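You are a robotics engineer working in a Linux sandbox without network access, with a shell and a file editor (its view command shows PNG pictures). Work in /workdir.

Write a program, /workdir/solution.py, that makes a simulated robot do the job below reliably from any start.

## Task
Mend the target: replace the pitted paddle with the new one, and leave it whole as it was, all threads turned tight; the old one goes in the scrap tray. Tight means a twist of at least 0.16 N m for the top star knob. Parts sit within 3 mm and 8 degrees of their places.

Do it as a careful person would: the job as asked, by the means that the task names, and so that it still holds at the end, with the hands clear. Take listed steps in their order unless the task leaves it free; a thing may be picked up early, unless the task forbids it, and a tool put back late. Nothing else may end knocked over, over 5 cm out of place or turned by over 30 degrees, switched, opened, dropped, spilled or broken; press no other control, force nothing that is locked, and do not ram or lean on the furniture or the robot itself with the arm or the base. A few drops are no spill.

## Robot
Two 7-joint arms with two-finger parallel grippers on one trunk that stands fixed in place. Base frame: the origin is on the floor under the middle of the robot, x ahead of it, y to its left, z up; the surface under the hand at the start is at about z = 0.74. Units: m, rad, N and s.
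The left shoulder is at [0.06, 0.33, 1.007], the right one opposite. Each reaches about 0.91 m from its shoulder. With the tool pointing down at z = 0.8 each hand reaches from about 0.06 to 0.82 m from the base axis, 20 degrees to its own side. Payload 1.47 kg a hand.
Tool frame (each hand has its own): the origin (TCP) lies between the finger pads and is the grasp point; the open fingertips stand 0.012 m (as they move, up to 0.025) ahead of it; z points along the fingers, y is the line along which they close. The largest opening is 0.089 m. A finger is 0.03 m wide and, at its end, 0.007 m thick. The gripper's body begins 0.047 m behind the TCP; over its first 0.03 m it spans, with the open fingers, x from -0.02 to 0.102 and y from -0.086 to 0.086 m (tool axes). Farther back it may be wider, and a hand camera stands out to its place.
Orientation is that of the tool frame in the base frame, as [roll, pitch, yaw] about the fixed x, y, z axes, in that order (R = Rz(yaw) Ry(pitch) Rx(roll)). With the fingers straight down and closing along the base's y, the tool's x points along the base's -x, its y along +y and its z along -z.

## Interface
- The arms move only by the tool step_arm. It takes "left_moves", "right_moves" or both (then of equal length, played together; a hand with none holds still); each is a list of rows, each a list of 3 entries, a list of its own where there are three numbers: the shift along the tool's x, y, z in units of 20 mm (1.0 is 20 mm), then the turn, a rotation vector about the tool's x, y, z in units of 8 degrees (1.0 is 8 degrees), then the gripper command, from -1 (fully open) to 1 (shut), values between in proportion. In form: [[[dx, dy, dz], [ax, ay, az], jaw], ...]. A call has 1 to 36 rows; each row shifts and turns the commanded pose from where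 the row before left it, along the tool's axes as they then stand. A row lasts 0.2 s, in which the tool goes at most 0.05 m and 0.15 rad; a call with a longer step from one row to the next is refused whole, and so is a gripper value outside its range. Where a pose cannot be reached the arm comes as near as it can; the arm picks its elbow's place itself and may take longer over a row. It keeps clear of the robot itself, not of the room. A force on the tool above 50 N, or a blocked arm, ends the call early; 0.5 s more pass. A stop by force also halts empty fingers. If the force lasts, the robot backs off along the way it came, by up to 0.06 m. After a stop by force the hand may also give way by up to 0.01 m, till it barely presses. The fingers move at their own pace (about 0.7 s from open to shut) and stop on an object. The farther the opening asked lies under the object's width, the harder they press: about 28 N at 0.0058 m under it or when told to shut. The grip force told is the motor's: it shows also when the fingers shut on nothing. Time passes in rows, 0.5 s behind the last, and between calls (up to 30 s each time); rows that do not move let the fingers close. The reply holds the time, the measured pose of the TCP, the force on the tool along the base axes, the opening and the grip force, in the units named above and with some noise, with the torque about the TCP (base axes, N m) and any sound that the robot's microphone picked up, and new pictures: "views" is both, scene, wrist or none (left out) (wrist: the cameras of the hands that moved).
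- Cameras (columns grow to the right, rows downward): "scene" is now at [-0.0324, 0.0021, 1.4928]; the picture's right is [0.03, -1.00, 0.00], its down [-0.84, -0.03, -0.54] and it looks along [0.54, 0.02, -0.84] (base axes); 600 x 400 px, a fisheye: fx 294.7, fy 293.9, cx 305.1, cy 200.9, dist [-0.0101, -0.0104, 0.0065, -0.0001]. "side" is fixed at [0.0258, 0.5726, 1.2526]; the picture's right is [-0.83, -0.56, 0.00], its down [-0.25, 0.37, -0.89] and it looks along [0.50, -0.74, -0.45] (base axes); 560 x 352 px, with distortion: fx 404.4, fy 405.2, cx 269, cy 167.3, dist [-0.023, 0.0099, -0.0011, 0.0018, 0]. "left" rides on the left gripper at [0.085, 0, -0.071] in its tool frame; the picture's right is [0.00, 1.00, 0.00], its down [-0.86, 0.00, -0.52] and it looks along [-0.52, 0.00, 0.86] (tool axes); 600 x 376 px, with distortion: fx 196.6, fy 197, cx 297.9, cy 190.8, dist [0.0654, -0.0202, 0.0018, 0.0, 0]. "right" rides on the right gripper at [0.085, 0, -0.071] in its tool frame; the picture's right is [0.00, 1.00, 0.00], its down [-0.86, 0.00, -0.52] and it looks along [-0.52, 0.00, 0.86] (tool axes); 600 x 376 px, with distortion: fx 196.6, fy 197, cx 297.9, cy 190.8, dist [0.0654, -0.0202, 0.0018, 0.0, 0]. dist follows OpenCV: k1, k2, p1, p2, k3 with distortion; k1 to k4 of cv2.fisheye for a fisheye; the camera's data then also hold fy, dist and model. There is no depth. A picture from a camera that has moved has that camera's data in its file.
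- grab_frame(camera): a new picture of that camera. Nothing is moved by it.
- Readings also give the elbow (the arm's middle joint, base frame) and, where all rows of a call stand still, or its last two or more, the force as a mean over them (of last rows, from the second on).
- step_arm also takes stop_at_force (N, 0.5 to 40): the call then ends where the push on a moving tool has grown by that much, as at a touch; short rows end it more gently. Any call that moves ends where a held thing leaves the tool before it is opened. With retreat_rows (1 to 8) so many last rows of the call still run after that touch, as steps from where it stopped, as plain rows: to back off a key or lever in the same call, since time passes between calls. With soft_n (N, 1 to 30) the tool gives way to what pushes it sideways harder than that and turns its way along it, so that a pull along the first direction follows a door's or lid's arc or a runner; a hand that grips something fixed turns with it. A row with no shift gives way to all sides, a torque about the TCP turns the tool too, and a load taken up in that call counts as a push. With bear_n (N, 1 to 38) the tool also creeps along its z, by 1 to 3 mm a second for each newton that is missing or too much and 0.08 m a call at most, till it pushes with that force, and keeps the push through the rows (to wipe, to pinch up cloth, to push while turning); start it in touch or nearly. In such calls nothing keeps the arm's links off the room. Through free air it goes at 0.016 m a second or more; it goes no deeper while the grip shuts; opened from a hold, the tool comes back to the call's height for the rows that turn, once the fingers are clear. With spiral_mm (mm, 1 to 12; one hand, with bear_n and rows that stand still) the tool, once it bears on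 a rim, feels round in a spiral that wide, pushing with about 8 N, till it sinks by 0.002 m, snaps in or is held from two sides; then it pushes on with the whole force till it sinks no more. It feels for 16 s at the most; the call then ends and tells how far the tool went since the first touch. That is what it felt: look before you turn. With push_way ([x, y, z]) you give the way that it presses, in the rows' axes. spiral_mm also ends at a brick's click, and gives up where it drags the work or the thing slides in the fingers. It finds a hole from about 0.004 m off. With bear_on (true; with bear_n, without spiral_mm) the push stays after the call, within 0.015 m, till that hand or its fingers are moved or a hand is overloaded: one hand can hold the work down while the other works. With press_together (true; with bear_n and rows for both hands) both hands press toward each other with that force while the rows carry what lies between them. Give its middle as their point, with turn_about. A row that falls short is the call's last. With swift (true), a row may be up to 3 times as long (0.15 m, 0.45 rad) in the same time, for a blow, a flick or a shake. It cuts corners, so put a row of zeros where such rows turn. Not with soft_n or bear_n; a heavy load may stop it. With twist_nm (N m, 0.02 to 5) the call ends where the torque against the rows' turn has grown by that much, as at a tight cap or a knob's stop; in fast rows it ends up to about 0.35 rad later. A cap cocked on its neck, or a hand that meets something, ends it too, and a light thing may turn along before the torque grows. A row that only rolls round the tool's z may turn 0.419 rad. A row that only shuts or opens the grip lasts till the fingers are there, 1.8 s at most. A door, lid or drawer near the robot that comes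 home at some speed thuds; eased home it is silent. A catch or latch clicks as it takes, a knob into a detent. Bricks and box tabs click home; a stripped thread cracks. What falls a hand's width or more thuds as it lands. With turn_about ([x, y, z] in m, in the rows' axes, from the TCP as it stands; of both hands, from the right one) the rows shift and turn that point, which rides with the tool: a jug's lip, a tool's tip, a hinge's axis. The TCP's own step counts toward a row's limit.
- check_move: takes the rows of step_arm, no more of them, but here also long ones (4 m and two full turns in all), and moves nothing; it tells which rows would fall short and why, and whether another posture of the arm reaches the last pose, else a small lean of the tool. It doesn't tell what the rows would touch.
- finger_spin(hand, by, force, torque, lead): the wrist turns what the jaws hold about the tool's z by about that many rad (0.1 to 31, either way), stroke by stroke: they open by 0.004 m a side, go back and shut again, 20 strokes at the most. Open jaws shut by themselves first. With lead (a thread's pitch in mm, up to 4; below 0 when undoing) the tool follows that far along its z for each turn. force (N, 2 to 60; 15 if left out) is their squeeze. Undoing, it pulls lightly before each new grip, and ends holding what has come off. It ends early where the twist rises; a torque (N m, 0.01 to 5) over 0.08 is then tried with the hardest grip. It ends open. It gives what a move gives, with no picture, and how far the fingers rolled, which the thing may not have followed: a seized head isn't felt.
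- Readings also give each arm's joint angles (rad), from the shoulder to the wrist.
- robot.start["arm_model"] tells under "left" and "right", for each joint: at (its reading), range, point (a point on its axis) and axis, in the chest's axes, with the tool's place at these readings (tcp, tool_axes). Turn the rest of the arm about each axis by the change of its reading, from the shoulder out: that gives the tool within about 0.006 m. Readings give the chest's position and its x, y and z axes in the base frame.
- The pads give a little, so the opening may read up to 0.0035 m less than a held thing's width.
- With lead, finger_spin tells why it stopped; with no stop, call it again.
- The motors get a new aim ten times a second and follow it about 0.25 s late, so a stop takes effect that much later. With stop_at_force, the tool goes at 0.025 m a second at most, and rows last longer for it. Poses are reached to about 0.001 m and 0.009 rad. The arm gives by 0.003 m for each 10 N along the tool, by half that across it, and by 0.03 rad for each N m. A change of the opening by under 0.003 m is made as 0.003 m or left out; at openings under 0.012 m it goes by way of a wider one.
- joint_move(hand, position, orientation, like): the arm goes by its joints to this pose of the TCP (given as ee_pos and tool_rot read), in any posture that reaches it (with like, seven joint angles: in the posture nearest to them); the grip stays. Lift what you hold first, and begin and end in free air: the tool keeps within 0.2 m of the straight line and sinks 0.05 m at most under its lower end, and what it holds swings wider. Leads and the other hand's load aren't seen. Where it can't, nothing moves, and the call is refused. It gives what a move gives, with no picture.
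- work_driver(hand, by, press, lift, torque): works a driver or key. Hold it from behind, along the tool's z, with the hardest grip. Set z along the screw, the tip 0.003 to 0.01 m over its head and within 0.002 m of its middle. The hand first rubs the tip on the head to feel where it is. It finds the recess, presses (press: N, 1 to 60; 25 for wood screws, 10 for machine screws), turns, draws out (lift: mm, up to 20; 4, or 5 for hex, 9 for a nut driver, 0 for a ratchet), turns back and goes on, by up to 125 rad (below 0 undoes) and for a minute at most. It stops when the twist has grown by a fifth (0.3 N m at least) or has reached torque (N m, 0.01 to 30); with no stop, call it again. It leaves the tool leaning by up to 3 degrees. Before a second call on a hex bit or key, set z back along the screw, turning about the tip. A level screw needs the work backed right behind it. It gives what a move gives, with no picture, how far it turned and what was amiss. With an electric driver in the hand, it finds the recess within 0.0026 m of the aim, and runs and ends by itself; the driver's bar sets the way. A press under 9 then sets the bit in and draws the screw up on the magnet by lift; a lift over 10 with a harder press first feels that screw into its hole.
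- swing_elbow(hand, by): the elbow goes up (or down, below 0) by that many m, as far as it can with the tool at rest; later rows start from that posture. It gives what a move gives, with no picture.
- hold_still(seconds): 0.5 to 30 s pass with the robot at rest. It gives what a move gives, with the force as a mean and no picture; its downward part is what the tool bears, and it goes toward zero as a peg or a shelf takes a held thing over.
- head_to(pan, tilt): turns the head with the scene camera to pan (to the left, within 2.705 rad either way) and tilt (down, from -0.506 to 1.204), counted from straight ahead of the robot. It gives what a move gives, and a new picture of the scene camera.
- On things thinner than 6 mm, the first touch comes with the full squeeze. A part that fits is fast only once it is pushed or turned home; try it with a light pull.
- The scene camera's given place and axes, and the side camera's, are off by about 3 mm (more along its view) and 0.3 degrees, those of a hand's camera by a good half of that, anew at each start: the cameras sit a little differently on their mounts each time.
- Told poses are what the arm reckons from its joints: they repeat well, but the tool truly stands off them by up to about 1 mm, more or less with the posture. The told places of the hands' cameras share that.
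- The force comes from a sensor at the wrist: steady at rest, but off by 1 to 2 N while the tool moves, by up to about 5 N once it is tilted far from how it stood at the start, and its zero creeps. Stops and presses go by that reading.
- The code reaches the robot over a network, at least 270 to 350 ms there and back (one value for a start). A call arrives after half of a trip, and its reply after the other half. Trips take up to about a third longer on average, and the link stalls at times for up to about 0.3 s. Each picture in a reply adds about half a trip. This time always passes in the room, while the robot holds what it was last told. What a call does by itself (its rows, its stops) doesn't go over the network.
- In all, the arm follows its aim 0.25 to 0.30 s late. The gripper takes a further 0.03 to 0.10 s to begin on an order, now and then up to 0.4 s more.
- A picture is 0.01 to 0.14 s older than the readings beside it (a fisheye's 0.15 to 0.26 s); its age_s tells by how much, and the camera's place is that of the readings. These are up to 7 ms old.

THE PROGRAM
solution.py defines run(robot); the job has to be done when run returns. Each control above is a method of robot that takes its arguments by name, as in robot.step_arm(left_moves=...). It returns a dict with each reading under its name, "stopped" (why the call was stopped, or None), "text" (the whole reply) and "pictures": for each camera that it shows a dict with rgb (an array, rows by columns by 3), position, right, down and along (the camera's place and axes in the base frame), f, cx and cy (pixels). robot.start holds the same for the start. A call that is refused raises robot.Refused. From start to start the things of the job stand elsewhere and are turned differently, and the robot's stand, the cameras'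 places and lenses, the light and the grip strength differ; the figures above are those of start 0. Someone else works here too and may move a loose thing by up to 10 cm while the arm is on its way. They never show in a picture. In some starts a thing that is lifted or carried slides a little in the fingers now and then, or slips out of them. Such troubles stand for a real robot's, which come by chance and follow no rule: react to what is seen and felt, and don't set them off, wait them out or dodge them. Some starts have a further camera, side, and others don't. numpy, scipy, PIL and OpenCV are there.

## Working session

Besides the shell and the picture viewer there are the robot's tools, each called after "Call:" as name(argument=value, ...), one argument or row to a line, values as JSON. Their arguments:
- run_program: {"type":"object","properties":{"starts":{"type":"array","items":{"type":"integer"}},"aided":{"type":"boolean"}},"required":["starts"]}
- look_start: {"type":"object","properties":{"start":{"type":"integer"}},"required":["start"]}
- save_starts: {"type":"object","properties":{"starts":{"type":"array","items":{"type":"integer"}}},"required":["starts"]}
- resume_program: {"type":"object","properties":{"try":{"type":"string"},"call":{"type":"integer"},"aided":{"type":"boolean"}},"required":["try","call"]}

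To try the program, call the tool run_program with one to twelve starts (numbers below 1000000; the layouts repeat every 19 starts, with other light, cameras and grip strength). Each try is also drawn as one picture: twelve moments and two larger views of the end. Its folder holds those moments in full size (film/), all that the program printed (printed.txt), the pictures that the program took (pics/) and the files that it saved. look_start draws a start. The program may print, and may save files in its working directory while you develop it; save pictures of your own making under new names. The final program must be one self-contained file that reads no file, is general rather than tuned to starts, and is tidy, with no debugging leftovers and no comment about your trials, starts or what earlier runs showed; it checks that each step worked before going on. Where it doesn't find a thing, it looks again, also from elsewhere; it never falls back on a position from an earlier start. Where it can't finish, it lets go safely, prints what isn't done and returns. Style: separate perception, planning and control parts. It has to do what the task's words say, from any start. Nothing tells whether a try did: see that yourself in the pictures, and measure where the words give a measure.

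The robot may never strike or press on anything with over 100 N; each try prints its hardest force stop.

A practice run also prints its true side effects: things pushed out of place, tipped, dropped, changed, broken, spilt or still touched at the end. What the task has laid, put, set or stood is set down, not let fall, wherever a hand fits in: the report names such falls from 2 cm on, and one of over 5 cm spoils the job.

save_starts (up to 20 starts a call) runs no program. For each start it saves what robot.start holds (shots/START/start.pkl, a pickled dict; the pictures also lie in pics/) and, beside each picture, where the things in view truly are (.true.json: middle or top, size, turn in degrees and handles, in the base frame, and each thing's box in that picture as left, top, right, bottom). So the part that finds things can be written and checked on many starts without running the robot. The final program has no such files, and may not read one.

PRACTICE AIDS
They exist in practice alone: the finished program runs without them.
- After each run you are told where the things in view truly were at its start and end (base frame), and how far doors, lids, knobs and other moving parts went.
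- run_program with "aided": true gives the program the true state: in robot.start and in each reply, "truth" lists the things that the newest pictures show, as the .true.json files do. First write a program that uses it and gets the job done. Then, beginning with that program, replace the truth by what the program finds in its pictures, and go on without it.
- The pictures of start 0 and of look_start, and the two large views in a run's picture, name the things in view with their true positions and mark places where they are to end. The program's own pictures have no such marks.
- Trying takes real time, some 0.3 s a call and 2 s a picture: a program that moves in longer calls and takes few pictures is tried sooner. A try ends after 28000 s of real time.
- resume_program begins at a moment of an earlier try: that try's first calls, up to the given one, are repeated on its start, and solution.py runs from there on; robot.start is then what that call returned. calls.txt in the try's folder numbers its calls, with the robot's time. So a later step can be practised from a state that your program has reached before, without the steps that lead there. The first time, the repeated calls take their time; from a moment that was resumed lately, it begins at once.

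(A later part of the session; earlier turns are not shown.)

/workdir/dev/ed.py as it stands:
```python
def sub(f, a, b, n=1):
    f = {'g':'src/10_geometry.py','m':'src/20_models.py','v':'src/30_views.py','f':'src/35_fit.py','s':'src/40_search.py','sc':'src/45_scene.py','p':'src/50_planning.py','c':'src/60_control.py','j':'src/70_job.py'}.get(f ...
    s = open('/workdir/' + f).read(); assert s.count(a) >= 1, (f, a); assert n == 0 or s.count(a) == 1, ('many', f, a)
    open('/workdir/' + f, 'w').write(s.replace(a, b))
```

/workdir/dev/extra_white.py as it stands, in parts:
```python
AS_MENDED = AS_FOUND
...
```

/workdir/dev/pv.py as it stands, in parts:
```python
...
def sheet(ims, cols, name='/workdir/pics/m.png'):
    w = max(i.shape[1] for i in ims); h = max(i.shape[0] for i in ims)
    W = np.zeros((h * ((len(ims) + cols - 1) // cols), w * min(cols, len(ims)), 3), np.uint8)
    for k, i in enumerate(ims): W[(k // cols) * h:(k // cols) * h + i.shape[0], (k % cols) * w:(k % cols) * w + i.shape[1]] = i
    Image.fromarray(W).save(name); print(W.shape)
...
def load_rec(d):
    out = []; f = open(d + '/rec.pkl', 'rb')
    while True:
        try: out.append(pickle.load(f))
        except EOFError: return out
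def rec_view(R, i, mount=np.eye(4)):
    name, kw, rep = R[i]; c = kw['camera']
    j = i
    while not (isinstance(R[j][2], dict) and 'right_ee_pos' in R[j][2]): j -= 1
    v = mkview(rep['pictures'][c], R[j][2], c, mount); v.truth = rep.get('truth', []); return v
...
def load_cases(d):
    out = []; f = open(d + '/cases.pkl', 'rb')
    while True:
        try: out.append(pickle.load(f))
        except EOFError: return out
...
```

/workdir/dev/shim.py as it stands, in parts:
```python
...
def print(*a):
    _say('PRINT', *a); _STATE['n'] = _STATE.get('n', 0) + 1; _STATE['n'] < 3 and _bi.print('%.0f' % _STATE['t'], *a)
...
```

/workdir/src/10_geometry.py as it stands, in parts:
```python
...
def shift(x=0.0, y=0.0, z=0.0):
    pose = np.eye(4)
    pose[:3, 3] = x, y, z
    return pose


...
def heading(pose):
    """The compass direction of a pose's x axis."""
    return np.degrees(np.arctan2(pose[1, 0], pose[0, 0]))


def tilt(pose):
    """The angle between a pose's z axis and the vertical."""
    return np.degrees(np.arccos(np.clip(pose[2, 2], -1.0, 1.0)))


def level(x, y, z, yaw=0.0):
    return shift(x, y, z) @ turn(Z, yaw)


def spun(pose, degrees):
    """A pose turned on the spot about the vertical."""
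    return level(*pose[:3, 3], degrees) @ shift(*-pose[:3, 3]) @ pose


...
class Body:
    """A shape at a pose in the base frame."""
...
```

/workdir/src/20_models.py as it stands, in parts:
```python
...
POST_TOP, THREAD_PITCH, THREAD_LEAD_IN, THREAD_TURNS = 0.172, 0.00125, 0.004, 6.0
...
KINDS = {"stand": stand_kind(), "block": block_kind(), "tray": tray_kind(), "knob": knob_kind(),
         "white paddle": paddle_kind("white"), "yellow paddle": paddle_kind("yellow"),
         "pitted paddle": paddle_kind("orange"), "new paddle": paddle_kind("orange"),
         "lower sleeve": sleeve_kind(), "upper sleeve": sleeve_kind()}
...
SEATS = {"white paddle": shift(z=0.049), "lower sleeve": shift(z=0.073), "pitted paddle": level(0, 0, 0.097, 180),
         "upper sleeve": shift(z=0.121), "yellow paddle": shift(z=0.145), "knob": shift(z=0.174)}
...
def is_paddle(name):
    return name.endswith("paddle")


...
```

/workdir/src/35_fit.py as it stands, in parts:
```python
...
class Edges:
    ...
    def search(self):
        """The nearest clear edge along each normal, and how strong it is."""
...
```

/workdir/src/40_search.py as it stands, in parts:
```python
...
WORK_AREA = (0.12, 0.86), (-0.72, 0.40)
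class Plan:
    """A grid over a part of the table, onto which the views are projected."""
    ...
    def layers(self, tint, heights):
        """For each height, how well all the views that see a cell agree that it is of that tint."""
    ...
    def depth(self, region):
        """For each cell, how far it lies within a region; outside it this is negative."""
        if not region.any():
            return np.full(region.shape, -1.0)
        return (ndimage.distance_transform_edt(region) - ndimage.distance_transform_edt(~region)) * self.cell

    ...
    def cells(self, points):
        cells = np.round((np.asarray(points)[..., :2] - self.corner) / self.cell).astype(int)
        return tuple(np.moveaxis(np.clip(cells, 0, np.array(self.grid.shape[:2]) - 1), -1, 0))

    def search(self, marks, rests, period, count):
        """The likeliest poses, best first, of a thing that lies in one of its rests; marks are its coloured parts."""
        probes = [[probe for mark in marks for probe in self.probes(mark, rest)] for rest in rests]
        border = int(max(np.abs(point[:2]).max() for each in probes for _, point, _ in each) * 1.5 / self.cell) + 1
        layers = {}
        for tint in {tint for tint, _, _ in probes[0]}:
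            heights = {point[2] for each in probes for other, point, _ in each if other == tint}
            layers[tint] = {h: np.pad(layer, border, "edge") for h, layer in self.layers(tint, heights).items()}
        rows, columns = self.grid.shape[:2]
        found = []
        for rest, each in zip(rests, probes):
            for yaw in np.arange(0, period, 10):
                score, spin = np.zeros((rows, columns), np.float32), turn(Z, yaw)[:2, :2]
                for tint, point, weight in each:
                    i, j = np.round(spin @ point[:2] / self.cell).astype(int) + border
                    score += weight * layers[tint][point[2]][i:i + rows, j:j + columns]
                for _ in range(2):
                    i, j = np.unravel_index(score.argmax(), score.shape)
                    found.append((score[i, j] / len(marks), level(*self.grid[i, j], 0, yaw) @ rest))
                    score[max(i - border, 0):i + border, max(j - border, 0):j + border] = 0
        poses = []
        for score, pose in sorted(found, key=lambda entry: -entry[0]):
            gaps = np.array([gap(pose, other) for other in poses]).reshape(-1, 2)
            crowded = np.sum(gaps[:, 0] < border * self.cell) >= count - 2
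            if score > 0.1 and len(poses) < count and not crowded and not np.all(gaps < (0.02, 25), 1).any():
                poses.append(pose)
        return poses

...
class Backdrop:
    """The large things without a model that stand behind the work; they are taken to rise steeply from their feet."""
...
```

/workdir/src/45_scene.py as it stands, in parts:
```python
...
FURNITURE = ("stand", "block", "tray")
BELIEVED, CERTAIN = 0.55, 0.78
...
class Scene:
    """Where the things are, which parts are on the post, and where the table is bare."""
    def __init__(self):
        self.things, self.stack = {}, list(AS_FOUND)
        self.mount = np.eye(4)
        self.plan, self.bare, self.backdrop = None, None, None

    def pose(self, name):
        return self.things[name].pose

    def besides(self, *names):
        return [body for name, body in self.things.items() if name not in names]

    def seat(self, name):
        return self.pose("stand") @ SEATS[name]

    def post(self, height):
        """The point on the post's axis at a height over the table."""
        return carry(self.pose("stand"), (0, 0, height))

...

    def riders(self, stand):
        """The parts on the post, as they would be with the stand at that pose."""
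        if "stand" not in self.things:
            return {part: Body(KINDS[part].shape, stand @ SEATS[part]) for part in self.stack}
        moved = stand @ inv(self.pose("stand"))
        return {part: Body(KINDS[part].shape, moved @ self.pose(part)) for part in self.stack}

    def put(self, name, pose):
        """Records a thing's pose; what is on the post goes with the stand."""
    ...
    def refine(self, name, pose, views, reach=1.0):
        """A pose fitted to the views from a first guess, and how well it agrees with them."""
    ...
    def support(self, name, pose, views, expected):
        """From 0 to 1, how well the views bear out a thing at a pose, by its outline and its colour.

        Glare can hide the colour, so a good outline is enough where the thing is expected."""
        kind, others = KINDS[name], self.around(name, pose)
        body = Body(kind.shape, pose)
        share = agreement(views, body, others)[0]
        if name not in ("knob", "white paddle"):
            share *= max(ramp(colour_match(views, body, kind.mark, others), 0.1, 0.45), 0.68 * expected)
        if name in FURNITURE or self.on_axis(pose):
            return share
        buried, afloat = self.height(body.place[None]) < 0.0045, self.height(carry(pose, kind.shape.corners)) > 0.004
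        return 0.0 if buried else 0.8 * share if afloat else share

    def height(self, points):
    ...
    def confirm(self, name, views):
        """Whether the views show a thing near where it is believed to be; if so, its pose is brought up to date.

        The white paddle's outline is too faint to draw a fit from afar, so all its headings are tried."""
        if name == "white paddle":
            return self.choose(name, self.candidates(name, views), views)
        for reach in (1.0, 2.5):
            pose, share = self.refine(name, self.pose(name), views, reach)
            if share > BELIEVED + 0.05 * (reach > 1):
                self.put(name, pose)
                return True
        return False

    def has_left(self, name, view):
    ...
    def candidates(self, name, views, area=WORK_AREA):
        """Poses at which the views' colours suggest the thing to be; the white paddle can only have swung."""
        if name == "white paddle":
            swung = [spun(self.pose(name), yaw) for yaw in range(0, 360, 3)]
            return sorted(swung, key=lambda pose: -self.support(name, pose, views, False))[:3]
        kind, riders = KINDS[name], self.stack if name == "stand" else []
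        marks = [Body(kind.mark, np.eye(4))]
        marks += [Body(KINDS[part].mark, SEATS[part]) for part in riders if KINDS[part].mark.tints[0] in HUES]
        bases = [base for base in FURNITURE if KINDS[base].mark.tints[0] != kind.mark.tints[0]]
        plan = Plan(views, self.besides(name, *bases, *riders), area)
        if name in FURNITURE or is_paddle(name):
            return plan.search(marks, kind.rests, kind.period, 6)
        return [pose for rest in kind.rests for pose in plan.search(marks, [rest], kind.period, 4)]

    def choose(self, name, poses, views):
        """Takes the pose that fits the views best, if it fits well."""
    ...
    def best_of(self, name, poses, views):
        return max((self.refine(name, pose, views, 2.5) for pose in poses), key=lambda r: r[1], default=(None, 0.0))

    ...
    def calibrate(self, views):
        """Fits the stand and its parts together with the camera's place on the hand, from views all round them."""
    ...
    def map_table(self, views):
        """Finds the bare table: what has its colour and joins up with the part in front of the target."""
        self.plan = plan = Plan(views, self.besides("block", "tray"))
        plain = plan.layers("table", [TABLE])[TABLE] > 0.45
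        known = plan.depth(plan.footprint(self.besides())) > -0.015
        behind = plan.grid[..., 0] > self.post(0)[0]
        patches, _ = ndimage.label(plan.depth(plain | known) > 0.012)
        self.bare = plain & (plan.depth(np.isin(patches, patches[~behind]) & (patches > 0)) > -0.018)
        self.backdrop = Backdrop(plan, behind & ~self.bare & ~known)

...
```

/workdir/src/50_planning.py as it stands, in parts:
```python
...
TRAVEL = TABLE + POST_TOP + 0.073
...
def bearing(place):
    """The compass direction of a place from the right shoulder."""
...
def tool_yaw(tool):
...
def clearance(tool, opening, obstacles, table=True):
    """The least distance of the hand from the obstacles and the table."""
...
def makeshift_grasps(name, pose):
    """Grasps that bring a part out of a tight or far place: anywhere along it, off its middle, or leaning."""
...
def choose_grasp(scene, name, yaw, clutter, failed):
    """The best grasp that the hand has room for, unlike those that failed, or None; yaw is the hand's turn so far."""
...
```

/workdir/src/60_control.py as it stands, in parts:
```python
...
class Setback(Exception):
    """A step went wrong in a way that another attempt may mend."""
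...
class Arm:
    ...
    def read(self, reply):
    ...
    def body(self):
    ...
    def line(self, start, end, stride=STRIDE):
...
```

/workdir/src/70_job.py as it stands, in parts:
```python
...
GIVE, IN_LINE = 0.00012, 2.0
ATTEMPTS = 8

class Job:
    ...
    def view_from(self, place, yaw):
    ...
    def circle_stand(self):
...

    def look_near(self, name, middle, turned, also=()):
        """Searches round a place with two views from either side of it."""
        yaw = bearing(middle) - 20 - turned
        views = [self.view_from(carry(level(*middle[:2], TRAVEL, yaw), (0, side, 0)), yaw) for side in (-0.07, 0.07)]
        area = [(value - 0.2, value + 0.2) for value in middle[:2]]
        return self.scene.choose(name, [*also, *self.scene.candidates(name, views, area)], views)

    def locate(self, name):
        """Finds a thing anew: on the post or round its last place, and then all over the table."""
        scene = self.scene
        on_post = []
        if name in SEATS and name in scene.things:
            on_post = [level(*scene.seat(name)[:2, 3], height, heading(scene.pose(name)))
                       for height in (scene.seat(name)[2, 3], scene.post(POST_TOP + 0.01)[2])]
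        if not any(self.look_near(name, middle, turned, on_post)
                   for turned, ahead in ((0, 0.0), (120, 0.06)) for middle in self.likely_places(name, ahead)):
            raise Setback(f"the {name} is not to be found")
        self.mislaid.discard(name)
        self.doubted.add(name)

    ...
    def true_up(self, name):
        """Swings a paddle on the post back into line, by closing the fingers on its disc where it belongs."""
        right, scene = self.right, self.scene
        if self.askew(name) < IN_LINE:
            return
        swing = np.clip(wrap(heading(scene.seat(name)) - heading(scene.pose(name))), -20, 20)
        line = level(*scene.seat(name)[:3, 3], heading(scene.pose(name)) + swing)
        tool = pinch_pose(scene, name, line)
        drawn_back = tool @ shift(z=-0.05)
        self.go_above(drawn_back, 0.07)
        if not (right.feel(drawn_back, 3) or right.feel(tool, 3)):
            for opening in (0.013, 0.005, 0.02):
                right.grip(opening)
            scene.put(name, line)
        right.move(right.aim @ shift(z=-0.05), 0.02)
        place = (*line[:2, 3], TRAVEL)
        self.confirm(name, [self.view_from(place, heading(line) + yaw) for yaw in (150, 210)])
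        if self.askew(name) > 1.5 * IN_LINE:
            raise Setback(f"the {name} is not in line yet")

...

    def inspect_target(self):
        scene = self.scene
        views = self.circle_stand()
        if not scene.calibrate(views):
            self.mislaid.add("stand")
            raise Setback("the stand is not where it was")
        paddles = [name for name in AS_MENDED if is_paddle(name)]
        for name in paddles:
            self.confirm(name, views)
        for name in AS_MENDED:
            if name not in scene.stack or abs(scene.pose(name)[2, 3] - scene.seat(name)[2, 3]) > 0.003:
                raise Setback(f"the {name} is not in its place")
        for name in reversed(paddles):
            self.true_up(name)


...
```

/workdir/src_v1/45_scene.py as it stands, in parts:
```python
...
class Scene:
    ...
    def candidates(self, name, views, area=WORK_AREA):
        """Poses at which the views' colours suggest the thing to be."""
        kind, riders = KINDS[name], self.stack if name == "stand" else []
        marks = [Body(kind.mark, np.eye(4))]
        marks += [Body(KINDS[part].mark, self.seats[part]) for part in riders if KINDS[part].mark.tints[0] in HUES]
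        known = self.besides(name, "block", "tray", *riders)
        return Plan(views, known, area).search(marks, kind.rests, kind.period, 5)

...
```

```bash
cd /workdir && cat > dev/case.py <<'E'
exec(open('/workdir/dev/pv.py').read())
def scene_at(d, call):
    d='/workdir/runs/'+d; R=load_rec(d); C=load_cases(d)
    def first_view(args):
        for a in args:
            if isinstance(a,list) and a and a[0][0]=='view': return a[-1][1]
            if isinstance(a,tuple) and a[0]=='view': return a[1]
    G=[i for i,r in enumerate(R) if r[0]=='grab_frame']
    def build(state):
        things,stack,mount=state; sc=Scene(); sc.things={n:Body(KINDS[n].shape,p) for n,p in things.items()}; sc.stack=list(stack); sc.mount=mount; return sc
    s0=build(next(c for c in C if first_view(c[1])>G[6] and 'tray' in c[2][0])[2])
    s0.map_table([rec_view(R,i,s0.mount) for i in G[:4]])
    sc=build(next(c for c in C if first_view(c[1])>=call)[2])
    sc.plan,sc.bare,sc.backdrop=s0.plan,s0.bare,s0.backdrop
    return sc,R
E
cat > /tmp/a.py <<'E'
exec(open('/workdir/dev/case.py').read())
sc,R=scene_at('040_start4',175)
true=np.array([0.453,-0.263,0.754])
for tag,calls,area in (('near',(173,175),[(0.205,0.605),(-0.377,0.023)]),('survey',(177,179,181,183),WORK_AREA)):
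    views=[rec_view(R,c,sc.mount) for c in calls]
    for fix in (0,1):
        if fix:
            for n in ('yellow paddle','pitted paddle'):
                sw=sorted([spun(sc.pose(n), y) for y in range(0,360,3)],key=lambda p:-sc.support(n,p,views,False))[:3]; print(n, sc.choose(n,sw,views), heading(sc.pose(n)))
        c=sc.candidates('knob',views,area)
        print(tag,fix,[(p[:2,3].round(2).tolist()) for p in c])
    print('at truth', max(sc.refine('knob',level(*true[:2],0,y)@KINDS['knob'].rests[2],views,2.5)[1] for y in range(-110,-50,15)))
    plan=Plan(views,sc.besides('knob','block','tray'),area); L=plan.layers('black',[0.755])[0.755]
    im=np.dstack([L*255]*3); 
    b=sc.bare[sc.plan.cells(plan.grid)]; im[...,1]=np.maximum(im[...,1],b*90); i,j=plan.cells(true); im=np.ascontiguousarray(im.astype(np.uint8)); cv2.circle(im,(int(j),int(i)),10,(255,0,0))
    globals()[tag]=cv2.resize(im[::-1,::-1],None,fx=2.5,fy=2.5)
sheet([near,survey],2)
E
python3 /tmp/a.py
```

```text
near 0 [[0.37, -0.04], [0.37, -0.05], [0.41, -0.05], [0.41, -0.05], [0.38, -0.06], [0.37, -0.05], [0.41, -0.04], [0.41, -0.05], [0.37, -0.05], [0.38, -0.06], [0.41, -0.05], [0.41, -0.04], [0.37, -0.05], [0.37, -0.05], [0.41, -0.05], [0.41, -0.05]]
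yellow paddle True -69.90664188478188
pitted paddle True 100.91090802092542
near 1 [[0.45, -0.27], [0.45, -0.27], [0.37, -0.04], [0.37, -0.05], [0.45, -0.27], [0.45, -0.27], [0.38, -0.06], [0.37, -0.05], [0.45, -0.27], [0.45, -0.27], [0.37, -0.05], [0.38, -0.06], [0.45, -0.27], [0.45, -0.27], [0.38, -0.05], [0.37, -0.05]]
at truth 0.7234612508332062
survey 0 [[0.18, -0.14], [0.18, -0.14], [0.7, -0.31], [0.7, -0.31], [0.46, -0.26], [0.17, -0.14], [0.17, -0.14], [0.71, -0.34], [0.18, -0.14], [0.69, -0.31], [0.7, -0.33], [0.18, -0.14], [0.69, -0.31], [0.17, -0.14], [0.47, -0.27], [0.17, -0.14]]
yellow paddle True -69.63657529435962
pitted paddle True 100.05141389717649
survey 1 [[0.18, -0.14], [0.18, -0.14], [0.7, -0.31], [0.7, -0.31], [0.46, -0.26], [0.17, -0.14], [0.17, -0.14], [0.71, -0.34], [0.18, -0.14], [0.69, -0.31], [0.7, -0.33], [0.18, -0.14], [0.69, -0.31], [0.17, -0.14], [0.47, -0.27], [0.17, -0.14]]
at truth 0.6782842277352301
(618, 1870, 3)
```

View /workdir/pics/m.png

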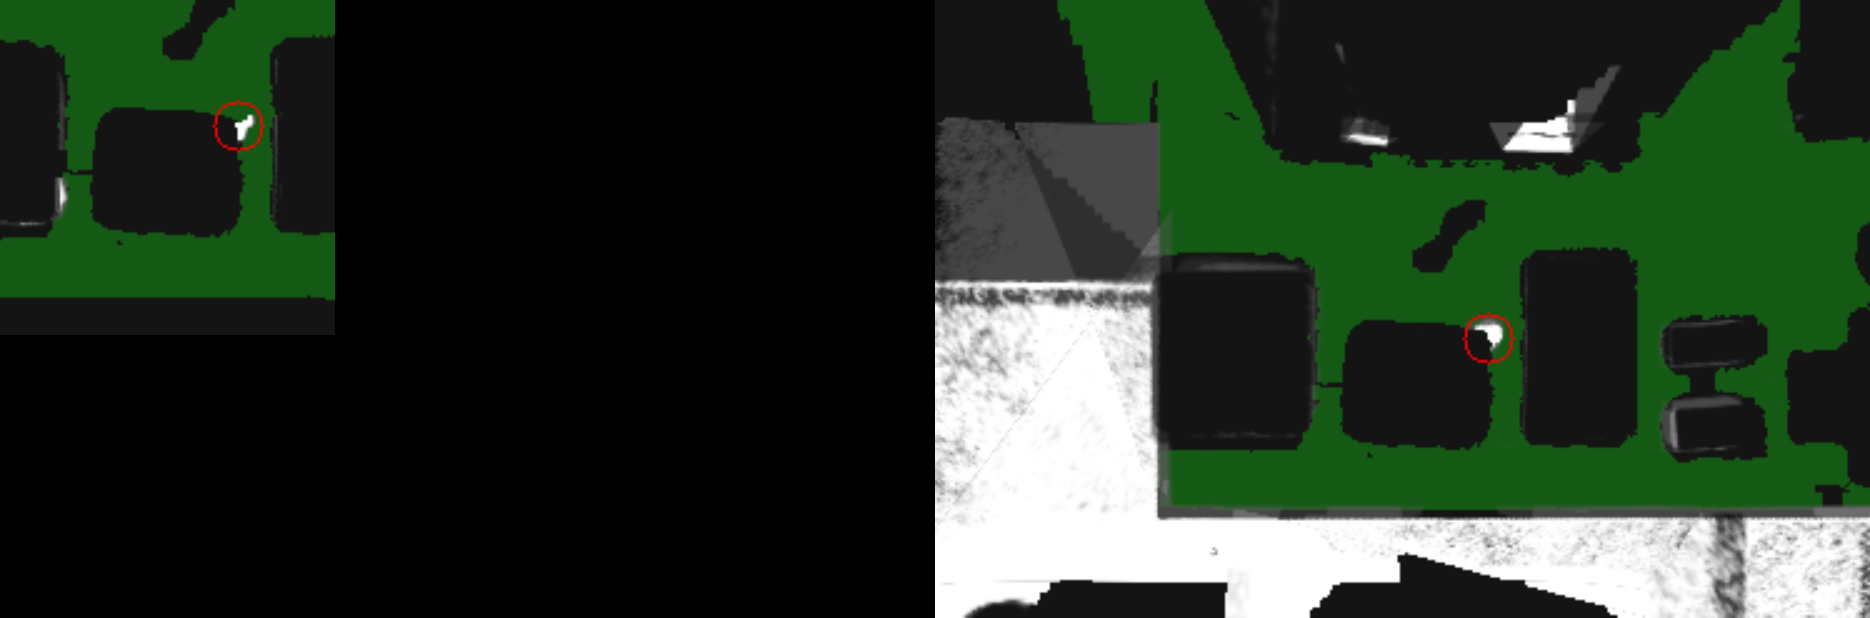

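```bash
cd /workdir && cat > /tmp/e.py <<'E'
exec(open('/workdir/dev/ed.py').read())
sub('sc', '''        if name == "white paddle":
            return self.choose(name, self.candidates(name, views), views)
        for reach in (1.0, 2.5):
            pose, share = self.refine(name, self.pose(name), views, reach)
            if share > BELIEVED + 0.05 * (reach > 1):
                self.put(name, pose)
                return True
        return False
''', '''        for reach in (1.0, 2.5) if name != "white paddle" else ():
            pose, share = self.refine(name, self.pose(name), views, reach)
            if share > BELIEVED + 0.05 * (reach > 1):
                self.put(name, pose)
                return True
        return name in self.paddles() and self.choose(name, self.on_post(name, views), views)

    def on_post(self, name, views):
        """The likeliest poses of a part at its seat, if that is free, and lodged on the top of the post."""
        if name in FURNITURE or any(SEATS[part] is SEATS[name] for part in self.stack if part != name):
            return []
        swung = [spun(self.seat(name), yaw) for yaw in range(0, 360, 3 if is_paddle(name) else 360)]
        swung.sort(key=lambda pose: -self.support(name, pose, views, False))
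        return swung[:3] + [level(*self.post(POST_TOP + 0.01), heading(self.pose(name)))]
''')
sub('sc', '''        The white paddle's outline is too faint to draw a fit from afar, so all its headings are tried."""
''', '''        A paddle on the post may have swung. The white one is too faint to draw a fit, so it is always searched for."""
''')
sub('sc', '''        """Poses at which the views' colours suggest the thing to be; the white paddle can only have swung."""
        if name == "white paddle":
            swung = [spun(self.pose(name), yaw) for yaw in range(0, 360, 3)]
            return sorted(swung, key=lambda pose: -self.support(name, pose, views, False))[:3]
''', '''        """Poses at which the views' colours suggest the thing to be."""
        if name == "white paddle":
            return []
''')
sub('sc', '''        return [pose for rest in kind.rests for pose in plan.search(marks, [rest], kind.period, 4)]
''', '''        odds = np.where(self.on_table(plan.grid), 1.0, 0.3)
        return [pose for rest in kind.rests for pose in plan.search(marks, [rest], kind.period, 4, odds)]
''')
sub('s', 'def search(self, marks, rests, period, count):', 'def search(self, marks, rests, period, count, odds=1.0):')
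sub('s', '''                for _ in range(2):
''', '''                score *= odds
                for _ in range(2):
''')
sub('sc', '''        return 0.0 if buried else 0.8 * share if afloat else share
''', '''        return 0.0 if buried else 0.8 * share if afloat or not self.on_table(body.place) else share
''')
sub('sc', '''    def riders(self, stand):''', '''    def on_table(self, points):
        """Whether points lie over the part of the table where the work is done, as far as that is known."""
        return self.plan is None or self.tabletop[self.plan.cells(points)]

    def paddles(self):
        """The paddles on the post, from the bottom up."""
        return sorted(filter(is_paddle, self.stack), key=lambda name: SEATS[name][2, 3])

    def riders(self, stand):''')
sub('sc', 'self.plan, self.bare, self.backdrop = None, None, None', 'self.plan, self.bare, self.tabletop, self.backdrop = None, None, None, None')
sub('sc', '''        self.backdrop = Backdrop(''', '''        self.tabletop = plan.depth(ndimage.binary_fill_holes(self.bare | known)) > -0.015
        self.backdrop = Backdrop(''')
sub('j', '''    def look_near(self, name, middle, turned, also=()):
        """Searches round a place with two views from either side of it."""
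        yaw = bearing(middle) - 20 - turned
''', '''    def look_near(self, name, middle, turned):
        """Searches round a place with two views from either side of it; a falling part may have swung the paddles."""
        scene, yaw = self.scene, bearing(middle) - 20 - turned
''')
sub('j', '''        return self.scene.choose(name, [*also, *self.scene.candidates(name, views, area)], views)
''', '''        for paddle in scene.paddles()[1:] if name not in FURNITURE else ():
            scene.confirm(paddle, views)
        return scene.choose(name, scene.on_post(name, views) + scene.candidates(name, views, area), views)
''')
sub('j', '''        scene = self.scene
        on_post = []
        if name in SEATS and name in scene.things:
            on_post = [level(*scene.seat(name)[:2, 3], height, heading(scene.pose(name)))
                       for height in (scene.seat(name)[2, 3], scene.post(POST_TOP + 0.01)[2])]
        if not any(self.look_near(name, middle, turned, on_post)
''', '''        if not any(self.look_near(name, middle, turned)
''')
sub('j', 'ATTEMPTS = 8', 'ATTEMPTS = 12')
sub('j', '''        place = (*line[:2, 3], TRAVEL)
        self.confirm(name, [self.view_from(place, heading(line) + yaw) for yaw in (150, 210)])
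''', '''        self.inspect_paddles()
''')
sub('j', '''        scene = self.scene
        views = self.circle_stand()
        if not scene.calibrate(views):
            self.mislaid.add("stand")
            raise Setback("the stand is not where it was")
        paddles = [name for name in AS_MENDED if is_paddle(name)]
        for name in paddles:
            self.confirm(name, views)
''', '''        """Checks that every part is at its seat, and trues up the paddles; each takes those above it along."""
        scene = self.scene
        self.inspect_paddles()
''')
sub('j', 'for name in reversed(paddles):', 'for name in scene.paddles():')
sub('j', '''    def inspect_target(self):''', '''    def inspect_paddles(self):
        views = self.circle_stand()
        if not self.scene.calibrate(views):
            self.mislaid.add("stand")
            raise Setback("the stand is not where it was")
        for name in self.scene.paddles():
            self.confirm(name, views)

    def inspect_target(self):''')
sub('dev/case.py', 'sc.plan,sc.bare,sc.backdrop=s0.plan,s0.bare,s0.backdrop', 'sc.plan,sc.bare,sc.backdrop,sc.tabletop=s0.plan,s0.bare,s0.backdrop,s0.tabletop')
E
python3 /tmp/e.py; cat > /tmp/a.py <<'E'
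exec(open('/workdir/dev/case.py').read())
sc,R=scene_at('040_start4',175)
for tag,calls,area in (('near',(173,175),[(0.205,0.605),(-0.377,0.023)]),('survey',(177,179,181,183),WORK_AREA),('poster',(193,195),[(0.5,0.9),(-0.5,-0.1)])):
    views=[rec_view(R,c,sc.mount) for c in calls]; t0=time.time()
    print([(n,sc.confirm(n,views),round(heading(sc.pose(n)))) for n in sc.paddles()[1:]], time.time()-t0)
    c=sc.on_post('knob',views)+sc.candidates('knob',views,area)
    print(tag,[(p[:2,3].round(2).tolist()) for p in c][:8], sc.best_of('knob',c,views)[1], sc.choose('knob',c,views), sc.pose('knob')[:3,3], tilt(sc.pose('knob')),time.time()-t0)
g=choose_grasp(sc,'knob',0,[],[]); print(g and (g.cost,g.makeshift))
sc,R=scene_at('040_start2',156)
views=[rec_view(R,c,sc.mount) for c in (154,156)]
print([(n,sc.confirm(n,views),round(heading(sc.pose(n)))) for n in sc.paddles()[1:]])
print(sc.choose('knob',sc.candidates('knob',views,[(0.25,0.65),(-0.27,0.13)]),views), sc.pose('knob')[:3,3])
t0=time.time(); g=choose_grasp(sc,'knob',0,[],[]); print(g and (g.cost,g.makeshift), time.time()-t0)
pose=sc.pose('knob'); res=[]
for g in makeshift_grasps('knob',pose):
    if g.opening-g.girth>0.01: continue
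    tool=pose@g.local
    rs={n:min(clearance(shift(z=r)@tool,g.opening,[b],False) for r in (0,0.04,0.08)) for n,b in sc.things.items() if n in ('tray','stand','pitted paddle','yellow paddle')}
    res.append((min(rs.values()),round(tool_yaw(tool)),round(180-tilt(tool)),round(g.girth,3),{k:round(v,4) for k,v in rs.items()}))
for r in sorted(res,key=lambda r:-r[0])[:8]: print(r)
E
python3 /tmp/a.py | sed 's/np.float64//g'
```

```text
[('pitted paddle', True, 101), ('yellow paddle', True, -70)] 5.994431018829346
near [[0.4, -0.18], [0.4, -0.18], [0.45, -0.27], [0.45, -0.27], [0.37, -0.04], [0.37, -0.05], [0.45, -0.27], [0.45, -0.27]] 0.8171531127497134 True [ 0.453 -0.264  0.755] 76.52844919613413 26.29736089706421
[('pitted paddle', True, 100), ('yellow paddle', True, -70)] 0.5814833641052246
survey [[0.4, -0.18], [0.4, -0.18], [0.46, -0.27], [0.46, -0.26], [0.29, 0.14], [0.29, 0.14], [0.46, -0.26], [0.46, -0.26]] 0.8740566090191272 True [ 0.456 -0.264  0.753] 62.27114210593093 32.67171001434326
[('pitted paddle', False, 100), ('yellow paddle', False, -70)] 3.0604567527770996
poster [[0.4, -0.18], [0.4, -0.18], [0.69, -0.12], [0.69, -0.13], [0.67, -0.35], [0.67, -0.35], [0.69, -0.12], [0.69, -0.12]] 0.4897672774038312 False [ 0.456 -0.264  0.753] 62.27114210593093 11.526530265808105
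((7.395135688164221), True)
[('pitted paddle', True, 71), ('yellow paddle', True, -116)]
True [0.433 0.035 0.753]
((5.205503286913234), True) 4.045847654342651
((0.007005237059522149), -87, 0, (0.033), {'pitted paddle': (0.007), 'yellow paddle': (0.0501), 'stand': (0.0087), 'tray': (0.0076)})
((0.0028520138499761732), -87, 30, (0.033), {'pitted paddle': (0.0149), 'yellow paddle': (0.0799), 'stand': (0.0052), 'tray': (0.0029)})
((0.0017030580363647657), -87, 0, (0.033), {'pitted paddle': (0.0122), 'yellow paddle': (0.0552), 'stand': (0.0139), 'tray': (0.0017)})
((0.001700479394369049), -267, 30, (0.033), {'pitted paddle': (0.0017), 'yellow paddle': (0.0359), 'stand': (0.0052), 'tray': (0.0029)})
((0.0014980322179292682), -87, 0, (0.033), {'pitted paddle': (0.0015), 'yellow paddle': (0.0492), 'stand': (0.0035), 'tray': (0.0134)})
((-0.00014428810809163917), -267, 30, (0.033), {'pitted paddle': (0.0036), 'yellow paddle': (0.0409), 'stand': (0.0071), 'tray': (-0.0001)})
((-0.00014428810809165304), -87, 30, (0.033), {'pitted paddle': (0.0181), 'yellow paddle': (0.0846), 'stand': (0.0071), 'tray': (-0.0001)})
((-0.0003614114831020905), -267, 0, (0.033), {'pitted paddle': (-0.0004), 'yellow paddle': (0.0039), 'stand': (0.01), 'tray': (0.0017)})
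```

```bash
cd /workdir; ls; wc -l src/*.py; cat build.sh; ls runs | tail -20
```

```text
__pycache__
build.sh
dev
dump.py
fallback_v2.py
fallback_v3.py
fallback_v4.py
pics
runs
shots
solution.py
src
src_v1
start0
  203 src/10_geometry.py
  121 src/20_models.py
  135 src/30_views.py
  130 src/35_fit.py
  134 src/40_search.py
  239 src/45_scene.py
  283 src/50_planning.py
  155 src/60_control.py
  613 src/70_job.py
 2013 total
#!/bin/sh
cd /workdir; cat src/*.py > solution.py; [ "$1" = dev ] && cat dev/shim.py >> solution.py
[ -n "$2" ] && echo "_RESUME = ('$2', $3)" >> solution.py
[ -n "$EXTRA" ] && cat "$EXTRA" >> solution.py
python3 -m py_compile solution.py; wc -l solution.py
034_start216
034_start217
034_start218
034_start223
034_start227
034_start228
035_start210
035_start214
035_start216
035_start223
036_start214
037_start214
038_start214
039_start214
040_start12
040_start14
040_start2
040_start4
040_start5
040_start7
```

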